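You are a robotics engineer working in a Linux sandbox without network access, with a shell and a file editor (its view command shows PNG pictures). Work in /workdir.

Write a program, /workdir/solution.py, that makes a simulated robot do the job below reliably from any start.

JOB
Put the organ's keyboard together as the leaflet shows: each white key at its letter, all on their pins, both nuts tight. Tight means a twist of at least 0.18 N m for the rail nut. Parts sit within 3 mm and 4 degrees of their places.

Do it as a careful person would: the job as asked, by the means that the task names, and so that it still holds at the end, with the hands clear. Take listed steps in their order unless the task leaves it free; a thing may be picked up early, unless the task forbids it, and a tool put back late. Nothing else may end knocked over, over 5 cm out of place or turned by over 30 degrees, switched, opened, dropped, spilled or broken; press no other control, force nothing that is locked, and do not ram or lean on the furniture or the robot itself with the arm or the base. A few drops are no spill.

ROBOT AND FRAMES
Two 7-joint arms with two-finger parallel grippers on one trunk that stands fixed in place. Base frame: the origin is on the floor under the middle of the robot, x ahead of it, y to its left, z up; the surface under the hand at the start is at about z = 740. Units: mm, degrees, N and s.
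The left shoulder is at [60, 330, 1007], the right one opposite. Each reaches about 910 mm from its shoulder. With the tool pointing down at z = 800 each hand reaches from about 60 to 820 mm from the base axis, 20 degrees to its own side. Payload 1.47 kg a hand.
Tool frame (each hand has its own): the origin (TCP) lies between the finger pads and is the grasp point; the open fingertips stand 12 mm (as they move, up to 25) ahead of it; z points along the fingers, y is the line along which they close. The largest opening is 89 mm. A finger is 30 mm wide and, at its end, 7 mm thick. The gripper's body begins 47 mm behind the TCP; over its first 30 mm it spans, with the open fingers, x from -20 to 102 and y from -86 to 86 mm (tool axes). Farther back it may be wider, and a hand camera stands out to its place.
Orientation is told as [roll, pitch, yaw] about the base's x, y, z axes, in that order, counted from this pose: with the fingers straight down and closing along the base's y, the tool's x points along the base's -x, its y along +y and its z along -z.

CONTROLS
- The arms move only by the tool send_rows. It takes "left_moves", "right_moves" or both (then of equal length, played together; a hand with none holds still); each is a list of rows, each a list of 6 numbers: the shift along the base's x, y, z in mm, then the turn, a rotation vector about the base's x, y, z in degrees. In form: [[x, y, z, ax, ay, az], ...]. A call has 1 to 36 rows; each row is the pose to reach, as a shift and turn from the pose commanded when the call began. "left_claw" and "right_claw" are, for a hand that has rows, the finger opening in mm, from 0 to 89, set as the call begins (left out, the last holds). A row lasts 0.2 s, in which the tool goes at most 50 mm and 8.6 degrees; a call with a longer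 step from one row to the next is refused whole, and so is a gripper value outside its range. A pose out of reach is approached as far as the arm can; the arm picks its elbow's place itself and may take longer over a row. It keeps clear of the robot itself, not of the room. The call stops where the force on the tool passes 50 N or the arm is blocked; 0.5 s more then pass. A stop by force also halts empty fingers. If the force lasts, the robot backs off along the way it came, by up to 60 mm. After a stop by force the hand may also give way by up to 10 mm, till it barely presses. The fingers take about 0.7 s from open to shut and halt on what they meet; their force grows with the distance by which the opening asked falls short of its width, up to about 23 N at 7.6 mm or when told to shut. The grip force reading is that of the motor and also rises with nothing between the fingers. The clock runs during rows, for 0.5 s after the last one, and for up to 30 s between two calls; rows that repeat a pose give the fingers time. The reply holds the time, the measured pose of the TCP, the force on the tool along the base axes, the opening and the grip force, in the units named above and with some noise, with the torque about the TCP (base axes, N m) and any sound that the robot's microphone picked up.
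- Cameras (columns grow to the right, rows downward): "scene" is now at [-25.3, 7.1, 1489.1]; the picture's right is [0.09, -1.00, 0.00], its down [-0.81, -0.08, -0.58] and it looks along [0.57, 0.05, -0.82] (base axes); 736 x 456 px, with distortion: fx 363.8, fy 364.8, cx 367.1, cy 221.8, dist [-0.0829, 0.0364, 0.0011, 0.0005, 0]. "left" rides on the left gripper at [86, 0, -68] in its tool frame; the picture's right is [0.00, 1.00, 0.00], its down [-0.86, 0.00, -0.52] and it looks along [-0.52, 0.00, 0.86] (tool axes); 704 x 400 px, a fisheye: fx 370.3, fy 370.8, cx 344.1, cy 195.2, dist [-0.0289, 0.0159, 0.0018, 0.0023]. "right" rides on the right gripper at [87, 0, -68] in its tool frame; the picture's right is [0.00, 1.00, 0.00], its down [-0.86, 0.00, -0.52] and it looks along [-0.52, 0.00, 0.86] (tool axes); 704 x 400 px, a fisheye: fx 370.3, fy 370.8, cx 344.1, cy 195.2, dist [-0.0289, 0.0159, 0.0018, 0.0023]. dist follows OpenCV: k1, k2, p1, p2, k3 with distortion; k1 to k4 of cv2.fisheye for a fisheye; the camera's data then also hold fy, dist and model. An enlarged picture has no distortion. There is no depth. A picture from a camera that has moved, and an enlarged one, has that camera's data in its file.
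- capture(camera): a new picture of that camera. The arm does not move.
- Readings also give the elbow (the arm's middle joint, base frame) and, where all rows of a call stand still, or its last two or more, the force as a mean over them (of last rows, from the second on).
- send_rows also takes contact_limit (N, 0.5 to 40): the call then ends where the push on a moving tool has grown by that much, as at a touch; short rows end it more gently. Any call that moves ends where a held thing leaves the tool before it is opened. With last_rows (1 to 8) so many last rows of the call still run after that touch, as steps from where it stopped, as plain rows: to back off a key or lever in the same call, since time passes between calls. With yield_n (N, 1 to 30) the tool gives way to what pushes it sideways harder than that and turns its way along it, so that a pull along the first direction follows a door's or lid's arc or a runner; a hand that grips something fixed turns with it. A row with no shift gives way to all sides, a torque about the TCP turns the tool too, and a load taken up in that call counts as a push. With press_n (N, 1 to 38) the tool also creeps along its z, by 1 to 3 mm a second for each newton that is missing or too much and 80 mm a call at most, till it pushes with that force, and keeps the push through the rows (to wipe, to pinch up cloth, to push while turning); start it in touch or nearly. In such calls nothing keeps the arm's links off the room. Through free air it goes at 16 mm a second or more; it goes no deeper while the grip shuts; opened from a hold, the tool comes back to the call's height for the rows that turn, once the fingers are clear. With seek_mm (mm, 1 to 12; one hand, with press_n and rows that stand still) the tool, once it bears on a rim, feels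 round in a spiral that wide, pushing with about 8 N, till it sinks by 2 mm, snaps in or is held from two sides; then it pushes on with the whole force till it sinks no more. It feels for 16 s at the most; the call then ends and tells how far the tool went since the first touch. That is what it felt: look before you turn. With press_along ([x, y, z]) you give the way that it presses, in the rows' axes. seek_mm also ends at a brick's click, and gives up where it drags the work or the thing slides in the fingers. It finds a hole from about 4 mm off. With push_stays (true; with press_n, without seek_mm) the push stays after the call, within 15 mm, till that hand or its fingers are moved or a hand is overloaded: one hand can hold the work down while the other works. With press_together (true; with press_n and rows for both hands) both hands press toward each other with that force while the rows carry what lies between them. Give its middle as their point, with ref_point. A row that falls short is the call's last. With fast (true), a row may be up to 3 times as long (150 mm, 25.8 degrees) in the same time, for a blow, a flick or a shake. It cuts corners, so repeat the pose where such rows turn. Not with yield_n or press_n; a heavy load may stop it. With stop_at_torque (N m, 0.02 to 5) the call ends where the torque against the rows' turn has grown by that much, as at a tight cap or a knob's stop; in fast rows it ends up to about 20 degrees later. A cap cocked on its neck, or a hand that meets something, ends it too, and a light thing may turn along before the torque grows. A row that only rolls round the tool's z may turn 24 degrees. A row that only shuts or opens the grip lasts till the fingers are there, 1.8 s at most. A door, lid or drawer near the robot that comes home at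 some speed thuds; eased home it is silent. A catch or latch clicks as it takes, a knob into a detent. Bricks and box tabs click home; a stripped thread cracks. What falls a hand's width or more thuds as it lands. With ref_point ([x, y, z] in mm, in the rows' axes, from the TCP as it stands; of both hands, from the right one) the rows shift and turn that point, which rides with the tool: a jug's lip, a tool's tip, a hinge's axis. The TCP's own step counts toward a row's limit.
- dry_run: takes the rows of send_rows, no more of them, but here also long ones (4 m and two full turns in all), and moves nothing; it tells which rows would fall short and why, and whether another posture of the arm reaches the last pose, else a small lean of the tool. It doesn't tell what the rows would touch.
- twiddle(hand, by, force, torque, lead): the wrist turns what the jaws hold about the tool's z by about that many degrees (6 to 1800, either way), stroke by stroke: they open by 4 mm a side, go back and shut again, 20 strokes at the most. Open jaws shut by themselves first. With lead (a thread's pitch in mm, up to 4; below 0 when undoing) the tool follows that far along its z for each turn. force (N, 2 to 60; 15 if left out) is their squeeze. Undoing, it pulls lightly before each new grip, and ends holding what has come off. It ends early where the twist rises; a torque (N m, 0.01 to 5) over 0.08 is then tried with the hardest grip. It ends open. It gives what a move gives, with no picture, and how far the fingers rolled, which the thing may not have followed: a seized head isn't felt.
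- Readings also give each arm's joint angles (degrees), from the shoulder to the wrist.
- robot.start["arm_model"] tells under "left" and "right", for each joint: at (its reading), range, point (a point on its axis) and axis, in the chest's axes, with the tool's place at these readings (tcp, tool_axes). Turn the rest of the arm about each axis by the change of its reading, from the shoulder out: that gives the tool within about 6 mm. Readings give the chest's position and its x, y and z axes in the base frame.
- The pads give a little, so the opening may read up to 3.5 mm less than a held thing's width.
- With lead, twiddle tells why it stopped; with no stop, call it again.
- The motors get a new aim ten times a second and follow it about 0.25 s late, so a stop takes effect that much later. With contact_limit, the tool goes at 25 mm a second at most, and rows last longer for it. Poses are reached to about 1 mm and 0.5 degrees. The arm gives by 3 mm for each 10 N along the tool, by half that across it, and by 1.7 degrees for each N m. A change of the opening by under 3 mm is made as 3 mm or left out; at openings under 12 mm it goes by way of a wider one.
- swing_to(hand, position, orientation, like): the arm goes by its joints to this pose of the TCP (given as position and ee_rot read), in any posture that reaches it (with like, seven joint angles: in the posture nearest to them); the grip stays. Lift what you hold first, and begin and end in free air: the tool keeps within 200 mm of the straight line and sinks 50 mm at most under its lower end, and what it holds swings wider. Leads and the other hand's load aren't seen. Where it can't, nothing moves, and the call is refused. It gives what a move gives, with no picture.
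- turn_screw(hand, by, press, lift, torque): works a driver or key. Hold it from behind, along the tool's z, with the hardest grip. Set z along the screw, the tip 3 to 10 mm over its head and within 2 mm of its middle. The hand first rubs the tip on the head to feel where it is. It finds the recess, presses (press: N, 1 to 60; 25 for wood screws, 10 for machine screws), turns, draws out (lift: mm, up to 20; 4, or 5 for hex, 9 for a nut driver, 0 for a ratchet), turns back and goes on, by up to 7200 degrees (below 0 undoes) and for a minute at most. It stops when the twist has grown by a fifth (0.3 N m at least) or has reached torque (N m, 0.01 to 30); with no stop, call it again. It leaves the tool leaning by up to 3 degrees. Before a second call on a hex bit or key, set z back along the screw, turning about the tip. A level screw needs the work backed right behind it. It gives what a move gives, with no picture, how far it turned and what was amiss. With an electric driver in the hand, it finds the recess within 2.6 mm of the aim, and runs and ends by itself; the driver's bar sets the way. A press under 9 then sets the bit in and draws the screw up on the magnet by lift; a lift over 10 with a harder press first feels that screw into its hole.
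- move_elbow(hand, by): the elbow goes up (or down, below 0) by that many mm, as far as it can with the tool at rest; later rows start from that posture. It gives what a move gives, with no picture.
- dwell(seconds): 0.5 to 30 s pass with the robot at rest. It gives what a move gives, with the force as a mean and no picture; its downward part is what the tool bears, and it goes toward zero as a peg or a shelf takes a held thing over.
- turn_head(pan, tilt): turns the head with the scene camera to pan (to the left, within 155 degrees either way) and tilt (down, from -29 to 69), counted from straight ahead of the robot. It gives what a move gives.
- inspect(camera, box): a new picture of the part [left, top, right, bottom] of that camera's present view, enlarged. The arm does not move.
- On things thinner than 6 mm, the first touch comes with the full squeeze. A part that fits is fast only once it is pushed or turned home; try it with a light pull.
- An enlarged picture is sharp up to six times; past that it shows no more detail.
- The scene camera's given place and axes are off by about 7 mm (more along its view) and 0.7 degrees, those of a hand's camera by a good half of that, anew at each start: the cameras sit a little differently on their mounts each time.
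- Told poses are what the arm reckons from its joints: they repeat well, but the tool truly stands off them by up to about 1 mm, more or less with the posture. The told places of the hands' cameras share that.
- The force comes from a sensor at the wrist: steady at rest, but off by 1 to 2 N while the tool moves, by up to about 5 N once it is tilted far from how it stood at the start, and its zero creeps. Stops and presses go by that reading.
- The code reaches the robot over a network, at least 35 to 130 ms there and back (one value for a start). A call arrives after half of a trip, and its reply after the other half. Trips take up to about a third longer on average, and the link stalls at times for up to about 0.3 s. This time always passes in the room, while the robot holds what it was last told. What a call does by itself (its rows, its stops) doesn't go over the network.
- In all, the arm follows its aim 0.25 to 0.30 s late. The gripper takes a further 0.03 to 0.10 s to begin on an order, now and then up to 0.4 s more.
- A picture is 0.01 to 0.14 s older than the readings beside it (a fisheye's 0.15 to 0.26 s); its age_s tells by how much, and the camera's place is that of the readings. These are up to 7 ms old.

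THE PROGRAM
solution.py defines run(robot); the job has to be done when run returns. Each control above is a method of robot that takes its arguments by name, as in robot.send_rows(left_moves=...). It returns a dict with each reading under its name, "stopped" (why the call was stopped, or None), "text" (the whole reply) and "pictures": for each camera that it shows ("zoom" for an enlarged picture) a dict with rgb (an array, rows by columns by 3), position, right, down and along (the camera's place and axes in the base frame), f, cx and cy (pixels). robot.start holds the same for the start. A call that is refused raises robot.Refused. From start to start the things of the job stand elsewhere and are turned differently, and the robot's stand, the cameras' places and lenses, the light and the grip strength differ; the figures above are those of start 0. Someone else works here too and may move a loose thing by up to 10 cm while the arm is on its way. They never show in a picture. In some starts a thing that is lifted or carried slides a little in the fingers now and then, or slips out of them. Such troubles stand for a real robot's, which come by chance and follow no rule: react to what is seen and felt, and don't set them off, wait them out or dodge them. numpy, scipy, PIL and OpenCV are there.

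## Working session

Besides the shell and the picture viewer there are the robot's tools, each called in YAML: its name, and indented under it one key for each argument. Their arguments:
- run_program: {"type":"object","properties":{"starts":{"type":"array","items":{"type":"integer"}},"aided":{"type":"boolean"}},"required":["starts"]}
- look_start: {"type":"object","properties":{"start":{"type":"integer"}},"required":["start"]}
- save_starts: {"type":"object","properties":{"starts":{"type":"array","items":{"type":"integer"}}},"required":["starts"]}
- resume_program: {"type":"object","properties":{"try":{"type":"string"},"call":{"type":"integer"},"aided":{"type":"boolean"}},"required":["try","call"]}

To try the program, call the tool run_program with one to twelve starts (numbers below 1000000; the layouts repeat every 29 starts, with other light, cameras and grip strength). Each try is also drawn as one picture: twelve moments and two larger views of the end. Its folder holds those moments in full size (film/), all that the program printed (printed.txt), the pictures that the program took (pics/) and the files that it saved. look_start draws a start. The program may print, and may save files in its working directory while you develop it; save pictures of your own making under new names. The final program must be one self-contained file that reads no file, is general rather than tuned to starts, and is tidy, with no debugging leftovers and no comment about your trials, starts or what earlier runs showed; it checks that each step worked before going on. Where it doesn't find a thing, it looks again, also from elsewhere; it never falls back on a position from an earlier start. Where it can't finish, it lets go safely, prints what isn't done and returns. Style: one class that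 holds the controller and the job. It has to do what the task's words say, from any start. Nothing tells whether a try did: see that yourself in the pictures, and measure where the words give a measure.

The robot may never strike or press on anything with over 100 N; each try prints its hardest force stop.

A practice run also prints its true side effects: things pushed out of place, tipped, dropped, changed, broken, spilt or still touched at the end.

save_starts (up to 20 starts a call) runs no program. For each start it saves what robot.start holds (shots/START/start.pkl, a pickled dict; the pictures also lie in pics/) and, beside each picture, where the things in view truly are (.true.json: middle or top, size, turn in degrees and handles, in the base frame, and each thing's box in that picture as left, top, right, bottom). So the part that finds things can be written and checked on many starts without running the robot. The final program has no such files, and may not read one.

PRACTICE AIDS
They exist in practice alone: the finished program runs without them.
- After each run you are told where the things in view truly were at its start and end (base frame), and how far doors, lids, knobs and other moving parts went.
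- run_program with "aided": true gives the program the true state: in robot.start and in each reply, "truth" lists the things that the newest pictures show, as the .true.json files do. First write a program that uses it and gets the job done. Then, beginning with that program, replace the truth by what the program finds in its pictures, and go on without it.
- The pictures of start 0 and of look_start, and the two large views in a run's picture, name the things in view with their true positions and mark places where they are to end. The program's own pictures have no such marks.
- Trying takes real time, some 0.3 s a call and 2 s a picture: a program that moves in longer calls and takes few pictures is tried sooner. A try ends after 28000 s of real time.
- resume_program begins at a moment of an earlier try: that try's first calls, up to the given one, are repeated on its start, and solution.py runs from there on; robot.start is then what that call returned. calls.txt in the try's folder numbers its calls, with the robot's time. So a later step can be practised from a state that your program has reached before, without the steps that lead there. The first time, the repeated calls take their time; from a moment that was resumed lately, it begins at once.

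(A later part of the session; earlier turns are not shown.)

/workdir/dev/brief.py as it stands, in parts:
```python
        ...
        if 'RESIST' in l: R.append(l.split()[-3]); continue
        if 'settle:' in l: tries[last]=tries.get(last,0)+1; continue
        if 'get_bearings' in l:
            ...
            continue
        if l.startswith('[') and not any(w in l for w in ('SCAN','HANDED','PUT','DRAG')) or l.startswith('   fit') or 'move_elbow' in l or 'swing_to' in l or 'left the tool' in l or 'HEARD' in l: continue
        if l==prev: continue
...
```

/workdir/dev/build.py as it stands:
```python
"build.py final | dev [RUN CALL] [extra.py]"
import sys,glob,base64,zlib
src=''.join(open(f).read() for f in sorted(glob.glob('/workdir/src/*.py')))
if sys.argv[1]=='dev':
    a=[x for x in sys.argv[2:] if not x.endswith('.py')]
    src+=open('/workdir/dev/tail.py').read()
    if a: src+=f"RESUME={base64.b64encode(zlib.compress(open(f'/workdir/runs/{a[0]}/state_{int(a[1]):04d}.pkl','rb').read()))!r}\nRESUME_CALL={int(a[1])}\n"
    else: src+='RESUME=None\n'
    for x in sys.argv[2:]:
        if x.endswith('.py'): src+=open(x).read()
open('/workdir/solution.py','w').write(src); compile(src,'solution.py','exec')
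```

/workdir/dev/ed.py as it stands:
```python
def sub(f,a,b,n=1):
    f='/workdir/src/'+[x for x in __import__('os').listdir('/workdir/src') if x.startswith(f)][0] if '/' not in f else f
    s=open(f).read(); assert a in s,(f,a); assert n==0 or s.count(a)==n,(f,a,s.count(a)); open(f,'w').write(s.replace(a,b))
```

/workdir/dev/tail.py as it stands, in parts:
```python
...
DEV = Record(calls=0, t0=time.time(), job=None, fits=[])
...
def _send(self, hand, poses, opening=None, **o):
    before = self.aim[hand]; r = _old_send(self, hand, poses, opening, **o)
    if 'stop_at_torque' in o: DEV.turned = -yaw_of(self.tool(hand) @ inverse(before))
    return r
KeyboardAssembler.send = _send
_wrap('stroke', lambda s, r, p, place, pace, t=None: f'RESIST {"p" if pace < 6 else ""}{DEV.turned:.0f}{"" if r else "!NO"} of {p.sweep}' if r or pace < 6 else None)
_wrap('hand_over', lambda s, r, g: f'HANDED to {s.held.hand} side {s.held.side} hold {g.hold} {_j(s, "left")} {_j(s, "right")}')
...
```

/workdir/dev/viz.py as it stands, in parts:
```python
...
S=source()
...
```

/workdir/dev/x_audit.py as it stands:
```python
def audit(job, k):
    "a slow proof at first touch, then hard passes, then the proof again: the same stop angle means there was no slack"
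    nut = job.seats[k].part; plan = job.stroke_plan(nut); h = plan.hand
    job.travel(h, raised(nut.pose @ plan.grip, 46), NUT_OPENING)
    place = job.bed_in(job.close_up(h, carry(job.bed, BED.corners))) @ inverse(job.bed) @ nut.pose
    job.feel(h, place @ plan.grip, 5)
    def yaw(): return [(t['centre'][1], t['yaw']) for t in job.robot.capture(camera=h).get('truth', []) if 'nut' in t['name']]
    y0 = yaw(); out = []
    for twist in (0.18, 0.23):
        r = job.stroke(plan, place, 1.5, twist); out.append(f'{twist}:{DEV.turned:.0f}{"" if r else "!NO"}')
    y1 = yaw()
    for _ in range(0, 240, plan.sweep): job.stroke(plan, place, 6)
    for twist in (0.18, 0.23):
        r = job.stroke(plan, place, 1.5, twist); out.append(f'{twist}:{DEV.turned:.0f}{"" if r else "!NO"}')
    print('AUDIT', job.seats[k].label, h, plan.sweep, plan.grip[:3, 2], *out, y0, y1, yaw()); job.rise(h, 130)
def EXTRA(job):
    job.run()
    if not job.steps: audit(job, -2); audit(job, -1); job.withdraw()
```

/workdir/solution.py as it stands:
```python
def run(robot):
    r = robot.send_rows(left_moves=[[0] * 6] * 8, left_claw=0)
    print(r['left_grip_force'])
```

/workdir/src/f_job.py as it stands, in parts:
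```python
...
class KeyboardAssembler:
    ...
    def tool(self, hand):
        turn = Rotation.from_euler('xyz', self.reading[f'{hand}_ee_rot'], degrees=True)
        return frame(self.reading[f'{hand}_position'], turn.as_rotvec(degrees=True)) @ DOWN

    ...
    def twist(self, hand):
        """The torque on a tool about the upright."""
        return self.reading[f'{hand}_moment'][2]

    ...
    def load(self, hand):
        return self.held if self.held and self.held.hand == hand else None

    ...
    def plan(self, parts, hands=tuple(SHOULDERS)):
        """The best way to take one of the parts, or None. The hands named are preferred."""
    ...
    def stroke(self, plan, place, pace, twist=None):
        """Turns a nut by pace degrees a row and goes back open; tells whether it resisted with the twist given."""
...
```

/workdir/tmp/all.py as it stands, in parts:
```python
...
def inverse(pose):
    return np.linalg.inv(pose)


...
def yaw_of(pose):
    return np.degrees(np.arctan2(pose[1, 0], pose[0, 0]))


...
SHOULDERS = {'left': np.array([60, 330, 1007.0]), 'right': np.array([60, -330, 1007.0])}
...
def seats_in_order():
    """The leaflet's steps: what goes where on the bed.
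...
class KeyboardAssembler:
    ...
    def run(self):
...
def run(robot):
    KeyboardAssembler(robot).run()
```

run_program:
  starts: [1008,1037,1066,1095,1124,1153]

```text
start 1008: the program ran to its end; ended at 3 s after 1 calls; force stops 0; side effects: none; picture: runs/047_start1008/film.png
truly, at the start (base frame, mm): white organ key middle [645.0, -182.0, 749.0], turned -91.0 degrees; black organ key middle [604.0, 503.0, 754.0], turned -64.0 degrees; white organ key middle [552.0, 440.0, 749.0], turned -90.0 degrees; black organ key middle [670.0, 339.0, 754.0], turned -89.0 degrees; white organ key middle [704.0, 299.0, 749.0], turned -87.0 degrees; white organ key middle [472.0, -301.0, 749.0], turned 59.0 degrees; black organ key middle [613.0, -130.0, 754.0], turned -104.0 degrees; white organ key middle [621.0, 642.0, 749.0], turned 56.0 degrees; black organ key middle [645.0, -219.0, 754.0], turned 88.0 degrees; white organ key middle [651.0, -320.0, 749.0], turned -83.0 degrees; black organ key middle [780.0, -135.0, 754.0], turned -26.0 degrees; white organ key middle [661.0, 377.0, 749.0], turned -93.0 degrees; wide organ key middle [585.0, -60.0, 749.0], turned -100.0 degrees; front strip middle [460.0, 135.0, 751.0], turned 170.0 degrees; hold-down rail middle [848.0, 523.0, 746.0], turned -71.0 degrees; rail nut middle [775.0, -281.0, 748.0], turned -77.0 degrees
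truly, at the end (base frame, mm): white organ key middle [645.0, -182.0, 749.0], turned -91.0 degrees; black organ key middle [604.0, 503.0, 754.0], turned -64.0 degrees; white organ key middle [552.0, 440.0, 749.0], turned -90.0 degrees; black organ key middle [670.0, 339.0, 754.0], turned -89.0 degrees; white organ key middle [704.0, 299.0, 749.0], turned -87.0 degrees; white organ key middle [472.0, -301.0, 749.0], turned 59.0 degrees; black organ key middle [613.0, -130.0, 754.0], turned -104.0 degrees; white organ key middle [621.0, 642.0, 749.0], turned 56.0 degrees; black organ key middle [645.0, -219.0, 754.0], turned 88.0 degrees; white organ key middle [651.0, -320.0, 749.0], turned -83.0 degrees; black organ key middle [780.0, -135.0, 754.0], turned -26.0 degrees; white organ key middle [661.0, 377.0, 749.0], turned -93.0 degrees; wide organ key middle [585.0, -60.0, 749.0], turned -100.0 degrees; front strip middle [460.0, 135.0, 751.0], turned 170.0 degrees; hold-down rail middle [848.0, 523.0, 746.0], turned -71.0 degrees; rail nut middle [775.0, -281.0, 748.0], turned -77.0 degrees
22.3

start 1037: the program ran to its end; ended at 3 s after 1 calls; force stops 0; side effects: none; picture: runs/047_start1037/film.png
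truly, at the start (base frame, mm): white organ key middle [645.0, -182.0, 749.0], turned -91.0 degrees; black organ key middle [604.0, 503.0, 754.0], turned -64.0 degrees; white organ key middle [552.0, 440.0, 749.0], turned -90.0 degrees; black organ key middle [670.0, 339.0, 754.0], turned -89.0 degrees; white organ key middle [704.0, 299.0, 749.0], turned -87.0 degrees; white organ key middle [472.0, -301.0, 749.0], turned 59.0 degrees; black organ key middle [613.0, -130.0, 754.0], turned -104.0 degrees; white organ key middle [621.0, 642.0, 749.0], turned 56.0 degrees; black organ key middle [645.0, -219.0, 754.0], turned 88.0 degrees; white organ key middle [651.0, -320.0, 749.0], turned -83.0 degrees; black organ key middle [780.0, -135.0, 754.0], turned -26.0 degrees; white organ key middle [661.0, 377.0, 749.0], turned -93.0 degrees; wide organ key middle [585.0, -60.0, 749.0], turned -100.0 degrees; front strip middle [460.0, 135.0, 751.0], turned 170.0 degrees; hold-down rail middle [848.0, 523.0, 746.0], turned -71.0 degrees; rail nut middle [775.0, -281.0, 748.0], turned -77.0 degrees
truly, at the end (base frame, mm): white organ key middle [645.0, -182.0, 749.0], turned -91.0 degrees; black organ key middle [604.0, 503.0, 754.0], turned -64.0 degrees; white organ key middle [552.0, 440.0, 749.0], turned -90.0 degrees; black organ key middle [670.0, 339.0, 754.0], turned -89.0 degrees; white organ key middle [704.0, 299.0, 749.0], turned -87.0 degrees; white organ key middle [472.0, -301.0, 749.0], turned 59.0 degrees; black organ key middle [613.0, -130.0, 754.0], turned -104.0 degrees; white organ key middle [621.0, 642.0, 749.0], turned 56.0 degrees; black organ key middle [645.0, -219.0, 754.0], turned 88.0 degrees; white organ key middle [651.0, -320.0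, 749.0], turned -83.0 degrees; black organ key middle [780.0, -135.0, 754.0], turned -26.0 degrees; white organ key middle [661.0, 377.0, 749.0], turned -93.0 degrees; wide organ key middle [585.0, -60.0, 749.0], turned -100.0 degrees; front strip middle [460.0, 135.0, 751.0], turned 170.0 degrees; hold-down rail middle [848.0, 523.0, 746.0], turned -71.0 degrees; rail nut middle [775.0, -281.0, 748.0], turned -77.0 degrees
23.0

start 1066: the program ran to its end; ended at 3 s after 1 calls; force stops 0; side effects: none; picture: runs/047_start1066/film.png
truly, at the start (base frame, mm): white organ key middle [645.0, -182.0, 749.0], turned -91.0 degrees; black organ key middle [604.0, 503.0, 754.0], turned -64.0 degrees; white organ key middle [552.0, 440.0, 749.0], turned -90.0 degrees; black organ key middle [670.0, 339.0, 754.0], turned -89.0 degrees; white organ key middle [704.0, 299.0, 749.0], turned -87.0 degrees; white organ key middle [472.0, -301.0, 749.0], turned 59.0 degrees; black organ key middle [613.0, -130.0, 754.0], turned -104.0 degrees; white organ key middle [621.0, 642.0, 749.0], turned 56.0 degrees; black organ key middle [645.0, -219.0, 754.0], turned 88.0 degrees; white organ key middle [651.0, -320.0, 749.0], turned -83.0 degrees; black organ key middle [780.0, -135.0, 754.0], turned -26.0 degrees; white organ key middle [661.0, 377.0, 749.0], turned -93.0 degrees; wide organ key middle [585.0, -60.0, 749.0], turned -100.0 degrees; front strip middle [460.0, 135.0, 751.0], turned 170.0 degrees; hold-down rail middle [848.0, 523.0, 746.0], turned -71.0 degrees; rail nut middle [775.0, -281.0, 748.0], turned -77.0 degrees
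truly, at the end (base frame, mm): white organ key middle [645.0, -182.0, 749.0], turned -91.0 degrees; black organ key middle [604.0, 503.0, 754.0], turned -64.0 degrees; white organ key middle [552.0, 440.0, 749.0], turned -90.0 degrees; black organ key middle [670.0, 339.0, 754.0], turned -89.0 degrees; white organ key middle [704.0, 299.0, 749.0], turned -87.0 degrees; white organ key middle [472.0, -301.0, 749.0], turned 59.0 degrees; black organ key middle [613.0, -130.0, 754.0], turned -104.0 degrees; white organ key middle [621.0, 642.0, 749.0], turned 56.0 degrees; black organ key middle [645.0, -219.0, 754.0], turned 88.0 degrees; white organ key middle [651.0, -320.0, 749.0], turned -83.0 degrees; black organ key middle [780.0, -135.0, 754.0], turned -26.0 degrees; white organ key middle [661.0, 377.0, 749.0], turned -93.0 degrees; wide organ key middle [585.0, -60.0, 749.0], turned -100.0 degrees; front strip middle [460.0, 135.0, 751.0], turned 170.0 degrees; hold-down rail middle [848.0, 523.0, 746.0], turned -71.0 degrees; rail nut middle [775.0, -281.0, 748.0], turned -77.0 degrees
22.6

start 1095: the program ran to its end; ended at 3 s after 1 calls; force stops 0; side effects: none; picture: runs/047_start1095/film.png
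truly, at the start (base frame, mm): white organ key middle [645.0, -182.0, 749.0], turned -91.0 degrees; black organ key middle [604.0, 503.0, 754.0], turned -64.0 degrees; white organ key middle [552.0, 440.0, 749.0], turned -90.0 degrees; black organ key middle [670.0, 339.0, 754.0], turned -89.0 degrees; white organ key middle [704.0, 299.0, 749.0], turned -87.0 degrees; white organ key middle [472.0, -301.0, 749.0], turned 59.0 degrees; black organ key middle [613.0, -130.0, 754.0], turned -104.0 degrees; white organ key middle [621.0, 642.0, 749.0], turned 56.0 degrees; black organ key middle [645.0, -219.0, 754.0], turned 88.0 degrees; white organ key middle [651.0, -320.0, 749.0], turned -83.0 degrees; black organ key middle [780.0, -135.0, 754.0], turned -26.0 degrees; white organ key middle [661.0, 377.0, 749.0], turned -93.0 degrees; wide organ key middle [585.0, -60.0, 749.0], turned -100.0 degrees; front strip middle [460.0, 135.0, 751.0], turned 170.0 degrees; hold-down rail middle [848.0, 523.0, 746.0], turned -71.0 degrees; rail nut middle [775.0, -281.0, 748.0], turned -77.0 degrees
truly, at the end (base frame, mm): white organ key middle [645.0, -182.0, 749.0], turned -91.0 degrees; black organ key middle [604.0, 503.0, 754.0], turned -64.0 degrees; white organ key middle [552.0, 440.0, 749.0], turned -90.0 degrees; black organ key middle [670.0, 339.0, 754.0], turned -89.0 degrees; white organ key middle [704.0, 299.0, 749.0], turned -87.0 degrees; white organ key middle [472.0, -301.0, 749.0], turned 59.0 degrees; black organ key middle [613.0, -130.0, 754.0], turned -104.0 degrees; white organ key middle [621.0, 642.0, 749.0], turned 56.0 degrees; black organ key middle [645.0, -219.0, 754.0], turned 88.0 degrees; white organ key middle [651.0, -320.0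, 749.0], turned -83.0 degrees; black organ key middle [780.0, -135.0, 754.0], turned -26.0 degrees; white organ key middle [661.0, 377.0, 749.0], turned -93.0 degrees; wide organ key middle [585.0, -60.0, 749.0], turned -100.0 degrees; front strip middle [460.0, 135.0, 751.0], turned 170.0 degrees; hold-down rail middle [848.0, 523.0, 746.0], turned -71.0 degrees; rail nut middle [775.0, -281.0, 748.0], turned -77.0 degrees
20.3

start 1124: the program ran to its end; ended at 3 s after 1 calls; force stops 0; side effects: none; picture: runs/047_start1124/film.png
truly, at the start (base frame, mm): white organ key middle [645.0, -182.0, 749.0], turned -91.0 degrees; black organ key middle [604.0, 503.0, 754.0], turned -64.0 degrees; white organ key middle [552.0, 440.0, 749.0], turned -90.0 degrees; black organ key middle [670.0, 339.0, 754.0], turned -89.0 degrees; white organ key middle [704.0, 299.0, 749.0], turned -87.0 degrees; white organ key middle [472.0, -301.0, 749.0], turned 59.0 degrees; black organ key middle [613.0, -130.0, 754.0], turned -104.0 degrees; white organ key middle [621.0, 642.0, 749.0], turned 56.0 degrees; black organ key middle [645.0, -219.0, 754.0], turned 88.0 degrees; white organ key middle [651.0, -320.0, 749.0], turned -83.0 degrees; black organ key middle [780.0, -135.0, 754.0], turned -26.0 degrees; white organ key middle [661.0, 377.0, 749.0], turned -93.0 degrees; wide organ key middle [585.0, -60.0, 749.0], turned -100.0 degrees; front strip middle [460.0, 135.0, 751.0], turned 170.0 degrees; hold-down rail middle [848.0, 523.0, 746.0], turned -71.0 degrees; rail nut middle [775.0, -281.0, 748.0], turned -77.0 degrees
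truly, at the end (base frame, mm): white organ key middle [645.0, -182.0, 749.0], turned -91.0 degrees; black organ key middle [604.0, 503.0, 754.0], turned -64.0 degrees; white organ key middle [552.0, 440.0, 749.0], turned -90.0 degrees; black organ key middle [670.0, 339.0, 754.0], turned -89.0 degrees; white organ key middle [704.0, 299.0, 749.0], turned -87.0 degrees; white organ key middle [472.0, -301.0, 749.0], turned 59.0 degrees; black organ key middle [613.0, -130.0, 754.0], turned -104.0 degrees; white organ key middle [621.0, 642.0, 749.0], turned 56.0 degrees; black organ key middle [645.0, -219.0, 754.0], turned 88.0 degrees; white organ key middle [651.0, -320.0, 749.0], turned -83.0 degrees; black organ key middle [780.0, -135.0, 754.0], turned -26.0 degrees; white organ key middle [661.0, 377.0, 749.0], turned -93.0 degrees; wide organ key middle [585.0, -60.0, 749.0], turned -100.0 degrees; front strip middle [460.0, 135.0, 751.0], turned 170.0 degrees; hold-down rail middle [848.0, 523.0, 746.0], turned -71.0 degrees; rail nut middle [775.0, -281.0, 748.0], turned -77.0 degrees
22.4

start 1153: the program ran to its end; ended at 3 s after 1 calls; force stops 0; side effects: none; picture: runs/047_start1153/film.png
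truly, at the start (base frame, mm): white organ key middle [645.0, -182.0, 749.0], turned -91.0 degrees; black organ key middle [604.0, 503.0, 754.0], turned -64.0 degrees; white organ key middle [552.0, 440.0, 749.0], turned -90.0 degrees; black organ key middle [670.0, 339.0, 754.0], turned -89.0 degrees; white organ key middle [704.0, 299.0, 749.0], turned -87.0 degrees; white organ key middle [472.0, -301.0, 749.0], turned 59.0 degrees; black organ key middle [613.0, -130.0, 754.0], turned -104.0 degrees; white organ key middle [621.0, 642.0, 749.0], turned 56.0 degrees; black organ key middle [645.0, -219.0, 754.0], turned 88.0 degrees; white organ key middle [651.0, -320.0, 749.0], turned -83.0 degrees; black organ key middle [780.0, -135.0, 754.0], turned -26.0 degrees; white organ key middle [661.0, 377.0, 749.0], turned -93.0 degrees; wide organ key middle [585.0, -60.0, 749.0], turned -100.0 degrees; front strip middle [460.0, 135.0, 751.0], turned 170.0 degrees; hold-down rail middle [848.0, 523.0, 746.0], turned -71.0 degrees; rail nut middle [775.0, -281.0, 748.0], turned -77.0 degrees
truly, at the end (base frame, mm): white organ key middle [645.0, -182.0, 749.0], turned -91.0 degrees; black organ key middle [604.0, 503.0, 754.0], turned -64.0 degrees; white organ key middle [552.0, 440.0, 749.0], turned -90.0 degrees; black organ key middle [670.0, 339.0, 754.0], turned -89.0 degrees; white organ key middle [704.0, 299.0, 749.0], turned -87.0 degrees; white organ key middle [472.0, -301.0, 749.0], turned 59.0 degrees; black organ key middle [613.0, -130.0, 754.0], turned -104.0 degrees; white organ key middle [621.0, 642.0, 749.0], turned 56.0 degrees; black organ key middle [645.0, -219.0, 754.0], turned 88.0 degrees; white organ key middle [651.0, -320.0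, 749.0], turned -83.0 degrees; black organ key middle [780.0, -135.0, 754.0], turned -26.0 degrees; white organ key middle [661.0, 377.0, 749.0], turned -93.0 degrees; wide organ key middle [585.0, -60.0, 749.0], turned -100.0 degrees; front strip middle [460.0, 135.0, 751.0], turned 170.0 degrees; hold-down rail middle [848.0, 523.0, 746.0], turned -71.0 degrees; rail nut middle [775.0, -281.0, 748.0], turned -77.0 degrees
23.0
```

```bash
cd /workdir; python3 - <<'EOF'
import sys; sys.path.insert(0,'dev')
from ed import sub
T='/workdir/dev/tail.py'
sub(T,"    before = self.aim[hand]; r =","    before, m = self.aim[hand], self.twist(hand); r =")
sub(T,"DEV.turned = -yaw_of(self.tool(hand) @ inverse(before))","DEV.turned = -yaw_of(self.tool(hand) @ inverse(before)); DEV.tq = f'shut {m} limit {o[\"stop_at_torque\"]:.2f} end {self.twist(hand)}'")
sub(T,"""f'RESIST {"p" if pace < 6""","""f'{DEV.tq} RESIST {"p" if pace < 6""")
sub('/workdir/dev/brief.py',"        if 'settle:' in l:","        if l.startswith('AUDIT'): print(l); continue\n        if 'settle:' in l:")
sub('/workdir/dev/brief.py',"or 'HEARD' in l: continue","or 'HEARD' in l and 'crack' not in l: continue")
EOF
python3 dev/build.py dev dev/x_audit.py
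```

```text
(no output)
```

run_program:
  starts: [1095,59,67,70,50,52]
  aided: true

```text
start 1095: the program ran to its end; ended at 2051 s after 1060 calls; force stops 0; side effects: none; picture: runs/048_start1095/film.png
truly, at the start (base frame, mm): white organ key middle [645.0, -182.0, 749.0], turned -91.0 degrees; black organ key middle [604.0, 503.0, 754.0], turned -64.0 degrees; white organ key middle [552.0, 440.0, 749.0], turned -90.0 degrees; black organ key middle [670.0, 339.0, 754.0], turned -89.0 degrees; white organ key middle [704.0, 299.0, 749.0], turned -87.0 degrees; white organ key middle [472.0, -301.0, 749.0], turned 59.0 degrees; black organ key middle [613.0, -130.0, 754.0], turned -104.0 degrees; white organ key middle [621.0, 642.0, 749.0], turned 56.0 degrees; black organ key middle [645.0, -219.0, 754.0], turned 88.0 degrees; white organ key middle [651.0, -320.0, 749.0], turned -83.0 degrees; black organ key middle [780.0, -135.0, 754.0], turned -26.0 degrees; white organ key middle [661.0, 377.0, 749.0], turned -93.0 degrees; wide organ key middle [585.0, -60.0, 749.0], turned -100.0 degrees; front strip middle [460.0, 135.0, 751.0], turned 170.0 degrees; hold-down rail middle [848.0, 523.0, 746.0], turned -71.0 degrees; rail nut middle [775.0, -281.0, 748.0], turned -77.0 degrees
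truly, at the end (base frame, mm): white organ key middle [715.0, 182.0, 771.0], turned -90.0 degrees; black organ key middle [741.0, 172.0, 776.0], turned -90.0 degrees; white organ key middle [715.0, 158.0, 771.0], turned -90.0 degrees; black organ key middle [741.0, 145.0, 776.0], turned -90.0 degrees; white organ key middle [716.0, 135.0, 771.0], turned -90.0 degrees; white organ key middle [716.0, 112.0, 771.0], turned -90.0 degrees; black organ key middle [741.0, 103.0, 776.0], turned -90.0 degrees; white organ key middle [716.0, 88.0, 771.0], turned -90.0 degrees; black organ key middle [740.0, 49.0, 776.0], turned -90.0 degrees; white organ key middle [716.0, 65.0, 771.0], turned -90.0 degrees; black organ key middle [740.0, 76.0, 776.0], turned -90.0 degrees; white organ key middle [716.0, 41.0, 771.0], turned -90.0 degrees; wide organ key middle [716.0, 17.0, 771.0], turned -90.0 degrees; front strip middle [621.0, 99.0, 763.0], turned 90.0 degrees; hold-down rail middle [775.0, 101.0, 788.0], turned -90.0 degrees; rail nut middle [774.0, 212.0, 802.0], turned -83.0 degrees

start 59: the program ran to its end; ended at 1631 s after 789 calls; force stops 0; side effects: none; picture: runs/048_start59/film.png
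truly, at the start (base frame, mm): white organ key middle [495.0, -237.0, 749.0], turned -91.0 degrees; black organ key middle [571.0, 468.0, 754.0], turned -101.0 degrees; white organ key middle [576.0, 387.0, 749.0], turned -90.0 degrees; black organ key middle [680.0, 246.0, 754.0], turned -65.0 degrees; white organ key middle [484.0, 227.0, 749.0], turned -81.0 degrees; white organ key middle [790.0, -335.0, 749.0], turned -85.0 degrees; black organ key middle [556.0, -183.0, 754.0], turned -88.0 degrees; white organ key middle [609.0, 588.0, 749.0], turned -71.0 degrees; black organ key middle [626.0, -311.0, 754.0], turned -74.0 degrees; white organ key middle [460.0, -316.0, 749.0], turned -100.0 degrees; black organ key middle [709.0, -203.0, 754.0], turned 10.0 degrees; white organ key middle [567.0, 339.0, 749.0], turned -89.0 degrees; wide organ key middle [571.0, -141.0, 749.0], turned -89.0 degrees; front strip middle [446.0, 144.0, 751.0], turned 172.0 degrees; hold-down rail middle [788.0, 376.0, 746.0], turned -99.0 degrees; rail nut middle [921.0, -260.0, 748.0], turned -76.0 degrees
truly, at the end (base frame, mm): white organ key middle [666.0, 132.0, 771.0], turned -90.0 degrees; black organ key middle [691.0, 94.0, 776.0], turned -90.0 degrees; white organ key middle [666.0, 108.0, 771.0], turned -90.0 degrees; black organ key middle [691.0, 122.0, 776.0], turned -90.0 degrees; white organ key middle [666.0, 85.0, 771.0], turned -90.0 degrees; white organ key middle [665.0, 61.0, 771.0], turned -90.0 degrees; black organ key middle [691.0, 53.0, 776.0], turned -91.0 degrees; white organ key middle [665.0, 38.0, 771.0], turned -90.0 degrees; black organ key middle [690.0, 27.0, 776.0], turned -90.0 degrees; white organ key middle [666.0, 15.0, 771.0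], turned -90.0 degrees; black organ key middle [690.0, -1.0, 776.0], turned -90.0 degrees; white organ key middle [665.0, -9.0, 771.0], turned -90.0 degrees; wide organ key middle [666.0, -32.0, 771.0], turned -90.0 degrees; front strip middle [571.0, 50.0, 763.0], turned 90.0 degrees; hold-down rail middle [724.0, 49.0, 788.0], turned 90.0 degrees; rail nut middle [724.0, -62.0, 802.0], turned -52.0 degrees

start 67: the program ran to its end; ended at 1842 s after 898 calls; force stops 0; side effects: none; picture: runs/048_start67/film.png
truly, at the start (base frame, mm): white organ key middle [548.0, -174.0, 749.0], turned 89.0 degrees; black organ key middle [620.0, 515.0, 754.0], turned -125.0 degrees; white organ key middle [583.0, 438.0, 749.0], turned 91.0 degrees; black organ key middle [597.0, 335.0, 754.0], turned -86.0 degrees; white organ key middle [639.0, 288.0, 749.0], turned -84.0 degrees; white organ key middle [719.0, -431.0, 749.0], turned 145.0 degrees; black organ key middle [713.0, -159.0, 754.0], turned -60.0 degrees; white organ key middle [444.0, 556.0, 749.0], turned -105.0 degrees; black organ key middle [731.0, -219.0, 754.0], turned -86.0 degrees; white organ key middle [609.0, -277.0, 749.0], turned -83.0 degrees; black organ key middle [865.0, -110.0, 754.0], turned -17.0 degrees; white organ key middle [596.0, 385.0, 749.0], turned -91.0 degrees; wide organ key middle [550.0, -64.0, 749.0], turned 73.0 degrees; front strip middle [439.0, 88.0, 751.0], turned -62.0 degrees; hold-down rail middle [766.0, 448.0, 746.0], turned -62.0 degrees; rail nut middle [835.0, -231.0, 748.0], turned 41.0 degrees
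truly, at the end (base frame, mm): white organ key middle [666.0, 182.0, 771.0], turned -90.0 degrees; black organ key middle [691.0, 172.0, 776.0], turned -90.0 degrees; white organ key middle [665.0, 158.0, 771.0], turned -90.0 degrees; black organ key middle [691.0, 144.0, 776.0], turned -90.0 degrees; white organ key middle [665.0, 135.0, 771.0], turned -90.0 degrees; white organ key middle [666.0, 112.0, 771.0], turned -90.0 degrees; black organ key middle [690.0, 76.0, 776.0], turned -90.0 degrees; white organ key middle [666.0, 88.0, 771.0], turned -90.0 degrees; black organ key middle [689.0, 103.0, 776.0], turned -90.0 degrees; white organ key middle [665.0, 64.0, 771.0], turned -90.0 degrees; black organ key middle [690.0, 49.0, 776.0], turned -90.0 degrees; white organ key middle [666.0, 41.0, 771.0], turned -90.0 degrees; wide organ key middle [666.0, 17.0, 771.0], turned -90.0 degrees; front strip middle [571.0, 99.0, 763.0], turned -90.0 degrees; hold-down rail middle [725.0, 99.0, 788.0], turned -90.0 degrees; rail nut middle [724.0, -12.0, 802.0], turned 36.0 degrees

start 70: the program ran to its end; ended at 1965 s after 964 calls; force stops 0; side effects: none; picture: runs/048_start70/film.png
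truly, at the start (base frame, mm): white organ key middle [595.0, -232.0, 749.0], turned -91.0 degrees; black organ key middle [610.0, 429.0, 754.0], turned -94.0 degrees; white organ key middle [591.0, 385.0, 749.0], turned -86.0 degrees; black organ key middle [601.0, 284.0, 754.0], turned -96.0 degrees; white organ key middle [548.0, 213.0, 749.0], turned -72.0 degrees; white organ key middle [627.0, -464.0, 749.0], turned -66.0 degrees; black organ key middle [621.0, -118.0, 754.0], turned -81.0 degrees; white organ key middle [767.0, 387.0, 749.0], turned 141.0 degrees; black organ key middle [460.0, -169.0, 754.0], turned -97.0 degrees; white organ key middle [594.0, -352.0, 749.0], turned -98.0 degrees; black organ key middle [736.0, -167.0, 754.0], turned 35.0 degrees; white organ key middle [595.0, 328.0, 749.0], turned -93.0 degrees; wide organ key middle [442.0, -86.0, 749.0], turned -60.0 degrees; front strip middle [407.0, 36.0, 751.0], turned 154.0 degrees; hold-down rail middle [446.0, 473.0, 746.0], turned -1.0 degrees; rail nut middle [852.0, -254.0, 748.0], turned -137.0 degrees
truly, at the end (base frame, mm): white organ key middle [666.0, 132.0, 771.0], turned -90.0 degrees; black organ key middle [690.0, 123.0, 776.0], turned -90.0 degrees; white organ key middle [666.0, 108.0, 771.0], turned -90.0 degrees; black organ key middle [690.0, 26.0, 776.0], turned -90.0 degrees; white organ key middle [666.0, 85.0, 771.0], turned -90.0 degrees; white organ key middle [666.0, 61.0, 771.0], turned -90.0 degrees; black organ key middle [691.0, 53.0, 776.0], turned -90.0 degrees; white organ key middle [666.0, 38.0, 771.0], turned -90.0 degrees; black organ key middle [691.0, 94.0, 776.0], turned -90.0 degrees; white organ key middle [665.0, 14.0, 771.0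], turned -90.0 degrees; black organ key middle [690.0, 0.0, 776.0], turned -90.0 degrees; white organ key middle [666.0, -9.0, 771.0], turned -90.0 degrees; wide organ key middle [665.0, -32.0, 771.0], turned -90.0 degrees; front strip middle [571.0, 50.0, 763.0], turned 90.0 degrees; hold-down rail middle [725.0, 49.0, 788.0], turned 90.0 degrees; rail nut middle [724.0, -62.0, 802.0], turned -142.0 degrees

start 50: the program ran to its end; ended at 1723 s after 820 calls; force stops 0; side effects: none; picture: runs/048_start50/film.png
truly, at the start (base frame, mm): white organ key middle [604.0, -133.0, 749.0], turned -82.0 degrees; black organ key middle [381.0, 473.0, 754.0], turned 90.0 degrees; white organ key middle [697.0, 515.0, 749.0], turned -101.0 degrees; black organ key middle [649.0, 375.0, 754.0], turned -88.0 degrees; white organ key middle [412.0, 314.0, 749.0], turned -116.0 degrees; white organ key middle [647.0, -325.0, 749.0], turned -113.0 degrees; black organ key middle [620.0, -86.0, 754.0], turned -88.0 degrees; white organ key middle [633.0, 652.0, 749.0], turned 50.0 degrees; black organ key middle [653.0, -189.0, 754.0], turned -93.0 degrees; white organ key middle [566.0, -237.0, 749.0], turned -92.0 degrees; black organ key middle [773.0, -95.0, 754.0], turned 8.0 degrees; white organ key middle [619.0, 429.0, 749.0], turned -91.0 degrees; wide organ key middle [616.0, -22.0, 749.0], turned -105.0 degrees; front strip middle [427.0, 77.0, 751.0], turned 72.0 degrees; hold-down rail middle [810.0, 512.0, 746.0], turned -90.0 degrees; rail nut middle [720.0, -141.0, 748.0], turned -93.0 degrees
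truly, at the end (base frame, mm): white organ key middle [666.0, 232.0, 771.0], turned -90.0 degrees; black organ key middle [691.0, 153.0, 776.0], turned -90.0 degrees; white organ key middle [666.0, 208.0, 771.0], turned -90.0 degrees; black organ key middle [690.0, 222.0, 776.0], turned -90.0 degrees; white organ key middle [665.0, 185.0, 771.0], turned -90.0 degrees; white organ key middle [666.0, 162.0, 771.0], turned -90.0 degrees; black organ key middle [691.0, 194.0, 776.0], turned -90.0 degrees; white organ key middle [666.0, 138.0, 771.0], turned -90.0 degrees; black organ key middle [691.0, 126.0, 776.0], turned -90.0 degrees; white organ key middle [666.0, 114.0, 771.0], turned -90.0 degrees; black organ key middle [691.0, 99.0, 776.0], turned -90.0 degrees; white organ key middle [666.0, 91.0, 771.0], turned -90.0 degrees; wide organ key middle [666.0, 67.0, 771.0], turned -90.0 degrees; front strip middle [572.0, 150.0, 763.0], turned 90.0 degrees; hold-down rail middle [724.0, 149.0, 788.0], turned 90.0 degrees; rail nut middle [724.0, 262.0, 802.0], turned -144.0 degrees

start 52: the program ran to its end; ended at 1650 s after 806 calls; force stops 0; side effects: none; picture: runs/048_start52/film.png
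truly, at the start (base frame, mm): white organ key middle [619.0, -225.0, 749.0], turned -89.0 degrees; black organ key middle [473.0, 375.0, 754.0], turned -178.0 degrees; white organ key middle [596.0, 388.0, 749.0], turned -88.0 degrees; black organ key middle [626.0, 275.0, 754.0], turned -95.0 degrees; white organ key middle [621.0, 224.0, 749.0], turned -87.0 degrees; white organ key middle [596.0, -417.0, 749.0], turned 105.0 degrees; black organ key middle [620.0, -186.0, 754.0], turned -88.0 degrees; white organ key middle [694.0, 510.0, 749.0], turned -3.0 degrees; black organ key middle [603.0, -275.0, 754.0], turned -92.0 degrees; white organ key middle [588.0, -326.0, 749.0], turned -97.0 degrees; black organ key middle [910.0, -193.0, 754.0], turned -117.0 degrees; white organ key middle [612.0, 335.0, 749.0], turned -99.0 degrees; wide organ key middle [624.0, -149.0, 749.0], turned -90.0 degrees; front strip middle [446.0, 19.0, 751.0], turned 105.0 degrees; hold-down rail middle [780.0, 415.0, 746.0], turned -103.0 degrees; rail nut middle [789.0, -262.0, 748.0], turned 147.0 degrees
truly, at the end (base frame, mm): white organ key middle [666.0, 132.0, 771.0], turned -90.0 degrees; black organ key middle [690.0, 95.0, 776.0], turned -90.0 degrees; white organ key middle [666.0, 108.0, 771.0], turned -90.0 degrees; black organ key middle [691.0, 123.0, 776.0], turned -90.0 degrees; white organ key middle [666.0, 85.0, 771.0], turned -90.0 degrees; white organ key middle [665.0, 62.0, 771.0], turned -90.0 degrees; black organ key middle [690.0, 53.0, 776.0], turned -90.0 degrees; white organ key middle [665.0, 38.0, 771.0], turned -90.0 degrees; black organ key middle [691.0, 26.0, 776.0], turned -90.0 degrees; white organ key middle [666.0, 14.0, 771.0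], turned -90.0 degrees; black organ key middle [690.0, -1.0, 776.0], turned -90.0 degrees; white organ key middle [666.0, -9.0, 771.0], turned -90.0 degrees; wide organ key middle [666.0, -33.0, 771.0], turned -90.0 degrees; front strip middle [571.0, 49.0, 763.0], turned 90.0 degrees; hold-down rail middle [725.0, 50.0, 788.0], turned 90.0 degrees; rail nut middle [724.0, -62.0, 802.0], turned 155.0 degrees
```

```bash
cd /workdir; python3 dev/brief.py 048 | grep -v -e PUT -e '^   \[' 
```

```text
===== 048_start1095
key E: a finger landed on something by the E part
[96] SCAN [703. 298.] found E[646, 305, 749]0.95
black key 5: the black part slipped out of the fingers
[371] SCAN [ 644. -219.] found black[657, -219, 754]0.75
black key 5: the black part slipped out of the fingers
[389] SCAN [ 585. -219.] found black[615, -216, 754]0.74
front strip: the strip part has slid too far in the fingers
hold-down rail: the fingers closed to 0.0 mm, not on the rail part
[481] SCAN [847. 524.] found rail[851, 526, 746]0.88
hold-down rail: the rail part slipped out of the fingers
[500] SCAN [849. 526.] found rail[849, 521, 746]0.87
hold-down rail: the rail part slipped out of the fingers
[523] SCAN [525. 231.] found rail[616, 315, 755]up[0.1 1.  0. ]0.93
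[543] HANDED to right side 0 hold 75
AUDIT left nut left 120 [-0.1 -0.2 -1. ] 0.18:7 0.23:7 0.18:7 0.23:10 [(212.0, -82.0)] [(212.0, -82.0)] [(212.0, -83.0)]
AUDIT right nut right 60 [-0.4 -0.2 -0.9] 0.18:12 0.23:12 0.18:16 0.23:0 [(212.0, -83.0)] [(212.0, -83.0)] [(212.0, -83.0)]
END 1060 real=2647
touch -0.7 0.8 resist 111 p0 60 p9 2 p6 12 p60!NO 1 p13 p7 p7 p7 p10 p12 p12 p16 p0 pecks [('[131] F right', 3)]
===== 048_start50
[365] drag: DRAG black[773, -93, 754]0.83
black key 5: no hand could get round the black part
[374] SCAN [773. -93.] found black[750, -54, 754]0.70
black key 5: the black part does not lie in the fingers as it should
[405] SCAN [ 460. -121.] found black[458, -119, 754]0.77
hold-down rail: the fingers closed to 0.0 mm, not on the rail part
[477] SCAN [810. 512.] found rail[759, 564, 746]0.86
AUDIT left nut left 120 [ 0.  0. -1.] 0.18:10 0.23:10 0.18:10 0.23:11 [(262.0, -142.0)] [(262.0, -143.0)] [(262.0, -144.0)]
AUDIT right nut left 120 [ 0.1 -0.  -1. ] 0.18:10 0.23:10 0.18:12 0.23:12 [(262.0, -144.0)] [(262.0, -144.0)] [(262.0, -144.0)]
END 820 real=2196
touch -0.5 0.6 resist 111 p-0 7 p10 10 p9 9 p9 p10 p10 p10 p11 p10 p10 p12 p12 pecks [('[44] C left', 2)]
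===== 048_start52
key wide C: a finger landed on something by the wide C part
[231] SCAN [ 623. -148.] found wide C[698, -125, 749]0.98
black key 5: the black part does not lie in the fingers as it should
[376] SCAN [ 461. -120.] found black[463, -123, 754]0.78
AUDIT left nut left 120 [ 0.  0. -1.] 0.18:8 0.23:10 0.18:10 0.23:12 [(-62.0, 156.0)] [(-62.0, 156.0)] [(-62.0, 156.0)]
AUDIT right nut right 120 [ 0.1  0.1 -1. ] 0.18:10 0.23:9 0.18:12 0.23:11 [(-62.0, 156.0)] [(-62.0, 156.0)] [(-62.0, 155.0)]
END 806 real=2105
touch -0.5 0.4 resist 109 p-0 5 p9 7 p9 8 p11 p8 p10 p10 p12 p10 p9 p12 p11 pecks []
===== 048_start59
AUDIT left nut left 120 [ 0.  0. -1.] 0.18:7 0.23:8 0.18:7 0.23:9 [(-62.0, -50.0)] [(-62.0, -50.0)] [(-62.0, -50.0)]
AUDIT right nut right 120 [-0.1 -0.1 -1. ] 0.18:8 0.23:39 0.18:7 0.23:9 [(-62.0, -50.0)] [(-62.0, -51.0)] [(-62.0, -52.0)]
END 789 real=2008
touch -0.3 0.8 resist 111 p25 6 p6 12 p7 9 p7 p7 p8 p7 p9 p8 p39 p7 p9 pecks [('[452] nut left', 2)]
===== 048_start67
key C: the C part slipped out of the fingers
[58] SCAN [ 566. -118.] found C[558, -151, 749]1.00
key A: the A part slipped out of the fingers
[222] SCAN [ 607. -277.] found A[606, -259, 749]0.95
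[410] drag: DRAG black[866, -110, 753]0.70
black key 5: no hand could get round the black part
[419] SCAN [ 866. -110.] found black[861, -120, 746]up[ 0. -1.  0.]0.77
[445] SCAN [ 460. -120.] found black[460, -120, 746]up[ 0. -1.  0.]0.77
[465] HANDED to right side 0 hold 2
AUDIT left nut left 120 [ 0.  0. -1.] 0.18:6 0.23:9 0.18:8 0.23:9 [(-12.0, 39.0)] [(-12.0, 39.0)] [(-12.0, 39.0)]
AUDIT right nut right 120 [ 0.   0.3 -1. ] 0.18:7 0.23:9 0.18:9 0.23:44!NO [(-12.0, 39.0)] [(-12.0, 38.0)] [(-12.0, 36.0)]
END 898 real=2341
touch -0.2 0.8 resist 111 p0 2 p7 10 p6 7 p6 p6 p9 p8 p9 p7 p9 p9 p44!NO pecks []
===== 048_start70
key D: the D part slipped out of the fingers
[82] SCAN [548. 386.] found D[586, 401, 757]up[ 0.1 -1.   0.2]0.79
[105] SCAN [460. 120.] found D[461, 120, 749]up[-0. -1.  0.]0.68
[125] HANDED to left side 0 hold -25
black key 1: the black part slipped out of the fingers
[351] SCAN [ 459. -169.] found black[462, -167, 754]0.76
black key 2: the black part slipped out of the fingers
[394] SCAN [600. 285.] found black[605, 305, 746]up[ 0. -1.  0.]0.75
[467] SCAN [460. 120.] found black[461, 120, 746]up[-0. -1. -0.]0.72
[487] HANDED to left side 0 hold 2
AUDIT left nut left 120 [ 0.  0. -1.] 0.18:6 0.23:9 0.18:8 0.23:10 [(-62.0, -140.0)] [(-62.0, -140.0)] [(-62.0, -140.0)]
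AUDIT right nut right 120 [ 0.   0.1 -1. ] 0.18:5 0.23:7 0.18:8 0.23:8 [(-62.0, -140.0)] [(-62.0, -140.0)] [(-62.0, -142.0)]
END 964 real=2553
touch -0.7 0.9 resist 109 p24 4 p6 36 p7 6 p7 p6 p9 p8 p10 p5 p7 p8 p8 pecks [('[215] G left', 2), ('[504] black left', 2), ('[646] nut left', 2)]
```

```bash
cd /workdir; grep -h RESIST runs/048_start1095/log.txt runs/048_start67/log.txt | sed 's/ t=[0-9]* real=[0-9]*//; s/stroke: //'; grep -h "RESIST p-\?0 " runs/048_start5*/log.txt; grep -h HEARD runs/048*/log.txt | sed 's/ *HEARD [0-9]*//' | sort | uniq -c
```

```text
[706] shut -0.02 limit 0.20 end -0.24 RESIST 111 of 120
[714] shut 0.02 limit 0.16 end -0.07 RESIST p0 of 120
[907] shut -0.01 limit 0.17 end 0.11 RESIST 60 of 60
[919] shut -0.04 limit 0.24 end -0.13 RESIST p9 of 60
[930] shut 0.05 limit 0.11 end -0.14 RESIST 2 of 120
[938] shut -0.02 limit 0.17 end -0.24 RESIST p6 of 120
[949] shut -0.01 limit 0.19 end -0.07 RESIST 12 of 60
[961] shut -0.15 limit 0.32 end 0.07 RESIST p60!NO of 60
[969] shut 0.06 limit 0.09 end -0.21 RESIST 1 of 60
[981] shut -0.04 limit 0.22 end -0.21 RESIST p13 of 60
[993] shut -0.03 limit 0.19 end -0.17 RESIST p7 of 120
[997] shut -0.02 limit 0.21 end -0.06 RESIST p7 of 120
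[1010] shut 0.0 limit 0.15 end -0.2 RESIST p7 of 120
[1014] shut -0.07 limit 0.27 end -0.13 RESIST p10 of 120
[1027] shut -0.04 limit 0.19 end -0.2 RESIST p12 of 60
[1031] shut 0.02 limit 0.18 end -0.28 RESIST p12 of 60
[1052] shut -0.04 limit 0.19 end -0.16 RESIST p16 of 60
[1056] shut 0.07 limit 0.12 end -0.14 RESIST p0 of 60
[670] shut 0.0 limit 0.21 end -0.15 RESIST 111 of 120
[678] shut 0.08 limit 0.13 end -0.08 RESIST p0 of 120
[781] shut 0.1 limit 0.13 end -0.11 RESIST 2 of 120
[789] shut 0.04 limit 0.20 end -0.11 RESIST p7 of 120
[800] shut 0.04 limit 0.18 end -0.05 RESIST 10 of 120
[808] shut 0.03 limit 0.19 end -0.06 RESIST p6 of 120
[819] shut 0.05 limit 0.17 end 0.01 RESIST 7 of 120
[827] shut 0.05 limit 0.19 end -0.14 RESIST p6 of 120
[839] shut 0.02 limit 0.18 end -0.02 RESIST p6 of 120
[843] shut 0.01 limit 0.24 end 0.0 RESIST p9 of 120
[856] shut 0.02 limit 0.18 end -0.02 RESIST p8 of 120
[860] shut 0.04 limit 0.21 end -0.04 RESIST p9 of 120
[873] shut 0.05 limit 0.17 end 0.06 RESIST p7 of 120
[877] shut -0.01 limit 0.27 end -0.01 RESIST p9 of 120
[890] shut 0.06 limit 0.16 end -0.08 RESIST p9 of 120
[894] shut -0.01 limit 0.29 end 0.23 RESIST p44!NO of 120
[608 t=1283 real=1633] stroke: shut 0.06 limit 0.15 end 0.02 RESIST p-0 of 120
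[586 t=1197 real=1522] stroke: shut 0.01 limit 0.18 end -0.04 RESIST p-0 of 120
```

```bash
cd /workdir/dev; cat > e4.py <<'EOF'
from ed import sub
sub('f_','min(plan.sweep, 30 * pace)','min(plan.sweep, 36 * pace)')
sub('f_','for _ in range(0, 120, plan.sweep):','for _ in range(0, 240, plan.sweep):')
sub('f_','if self.stroke(plan, place, 2, self.TIGHT):','if self.stroke(plan, place, 1.5, self.TIGHT):')
EOF
python3 e4.py; python3 - <<'EOF'
from viz import *
st=pickle.load(open('/workdir/runs/039_start20/bear.pkl','rb'))
st['seats']=S.seats_in_order()
for s in st['seats'][:-1]: s.part=S.Record(name=s.name,pose=st['bed']@s.poses[0])
st['steps']=st['seats'][-1:]+st['seats'][-2:]; st['loose']=[]
pickle.dump(st,open('/workdir/runs/039_start20/state_0608.pkl','wb'))
EOF
cat > x_wall.py <<'EOF'
def EXTRA(job):
    job.reading = job.robot.dwell(seconds=0.5); job.aim = {h: job.tool(h) for h in SHOULDERS}
    h = min(SHOULDERS, key=job.width); job.lost = [job.tool(h)[:3, 3]]; job.run()
EOF
cd ..; python3 dev/build.py dev 039_start20 608 dev/x_wall.py; sed -n '606,640p' runs/036_start20/calls.txt | tr '\n' ';'
```

```text
606 1227.7 s inspect;607 1230.5 s send_rows;608 1231.6 s dwell;609 1233.3 s send_rows;610 1233.4 s inspect;611 1234.9 s send_rows;612 1235.0 s inspect;613 1236.5 s send_rows;614 1236.6 s inspect;615 1238.1 s send_rows;616 1238.2 s inspect;617 1269.5 s send_rows;618 1269.6 s inspect;619 1271.1 s send_rows;620 1271.2 s inspect;621 1272.7 s send_rows;622 1272.8 s inspect;623 1274.3 s send_rows;624 1274.4 s inspect;625 1305.8 s send_rows;626 1306.0 s inspect;627 1307.5 s send_rows;628 1307.6 s inspect;629 1309.1 s send_rows;630 1309.2 s inspect;631 1310.7 s send_rows;632 1310.8 s inspect;633 1342.3 s send_rows;634 1342.5 s inspect;635 1343.9 s send_rows;636 1344.1 s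 inspect;637 1345.5 s send_rows;638 1345.7 s inspect;639 1347.2 s send_rows;640 1347.3 s inspect;
```

resume_program:
  try: "036_start20"
  call: 608

```text
start 20: the program ran to its end; ended at 1873 s after 250 calls; force stops 0; side effects: none; picture: runs/049_start20/film.png
truly, at the start (base frame, mm): white organ key middle [626.0, -180.0, 749.0], turned -92.0 degrees; black organ key middle [647.0, 506.0, 754.0], turned -103.0 degrees; white organ key middle [556.0, 445.0, 749.0], turned -92.0 degrees; black organ key middle [582.0, 346.0, 754.0], turned 97.0 degrees; white organ key middle [600.0, 286.0, 749.0], turned -96.0 degrees; white organ key middle [590.0, -441.0, 749.0], turned 112.0 degrees; black organ key middle [565.0, -131.0, 754.0], turned -90.0 degrees; white organ key middle [488.0, 561.0, 749.0], turned -29.0 degrees; black organ key middle [527.0, -228.0, 754.0], turned -94.0 degrees; white organ key middle [584.0, -303.0, 749.0], turned 89.0 degrees; black organ key middle [762.0, -110.0, 754.0], turned -177.0 degrees; white organ key middle [626.0, 388.0, 749.0], turned -87.0 degrees; wide organ key middle [568.0, -85.0, 749.0], turned -91.0 degrees; front strip middle [459.0, 84.0, 751.0], turned -99.0 degrees; hold-down rail middle [816.0, 396.0, 746.0], turned 90.0 degrees; rail nut middle [753.0, -280.0, 748.0], turned 47.0 degrees
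truly, at the end (base frame, mm): white organ key middle [665.0, 182.0, 771.0], turned -90.0 degrees; black organ key middle [691.0, 173.0, 776.0], turned -90.0 degrees; white organ key middle [665.0, 159.0, 771.0], turned -90.0 degrees; black organ key middle [690.0, 77.0, 776.0], turned -90.0 degrees; white organ key middle [666.0, 135.0, 771.0], turned -90.0 degrees; white organ key middle [666.0, 112.0, 771.0], turned -90.0 degrees; black organ key middle [691.0, 145.0, 776.0], turned -90.0 degrees; white organ key middle [665.0, 88.0, 771.0], turned -90.0 degrees; black organ key middle [691.0, 103.0, 776.0], turned -90.0 degrees; white organ key middle [665.0, 65.0, 771.0], turned -90.0 degrees; black organ key middle [690.0, 49.0, 776.0], turned -90.0 degrees; white organ key middle [665.0, 41.0, 771.0], turned -90.0 degrees; wide organ key middle [666.0, 18.0, 771.0], turned -90.0 degrees; front strip middle [571.0, 100.0, 763.0], turned -90.0 degrees; hold-down rail middle [725.0, 100.0, 788.0], turned -90.0 degrees; rail nut middle [724.0, 212.0, 802.0], turned -84.0 degrees
```

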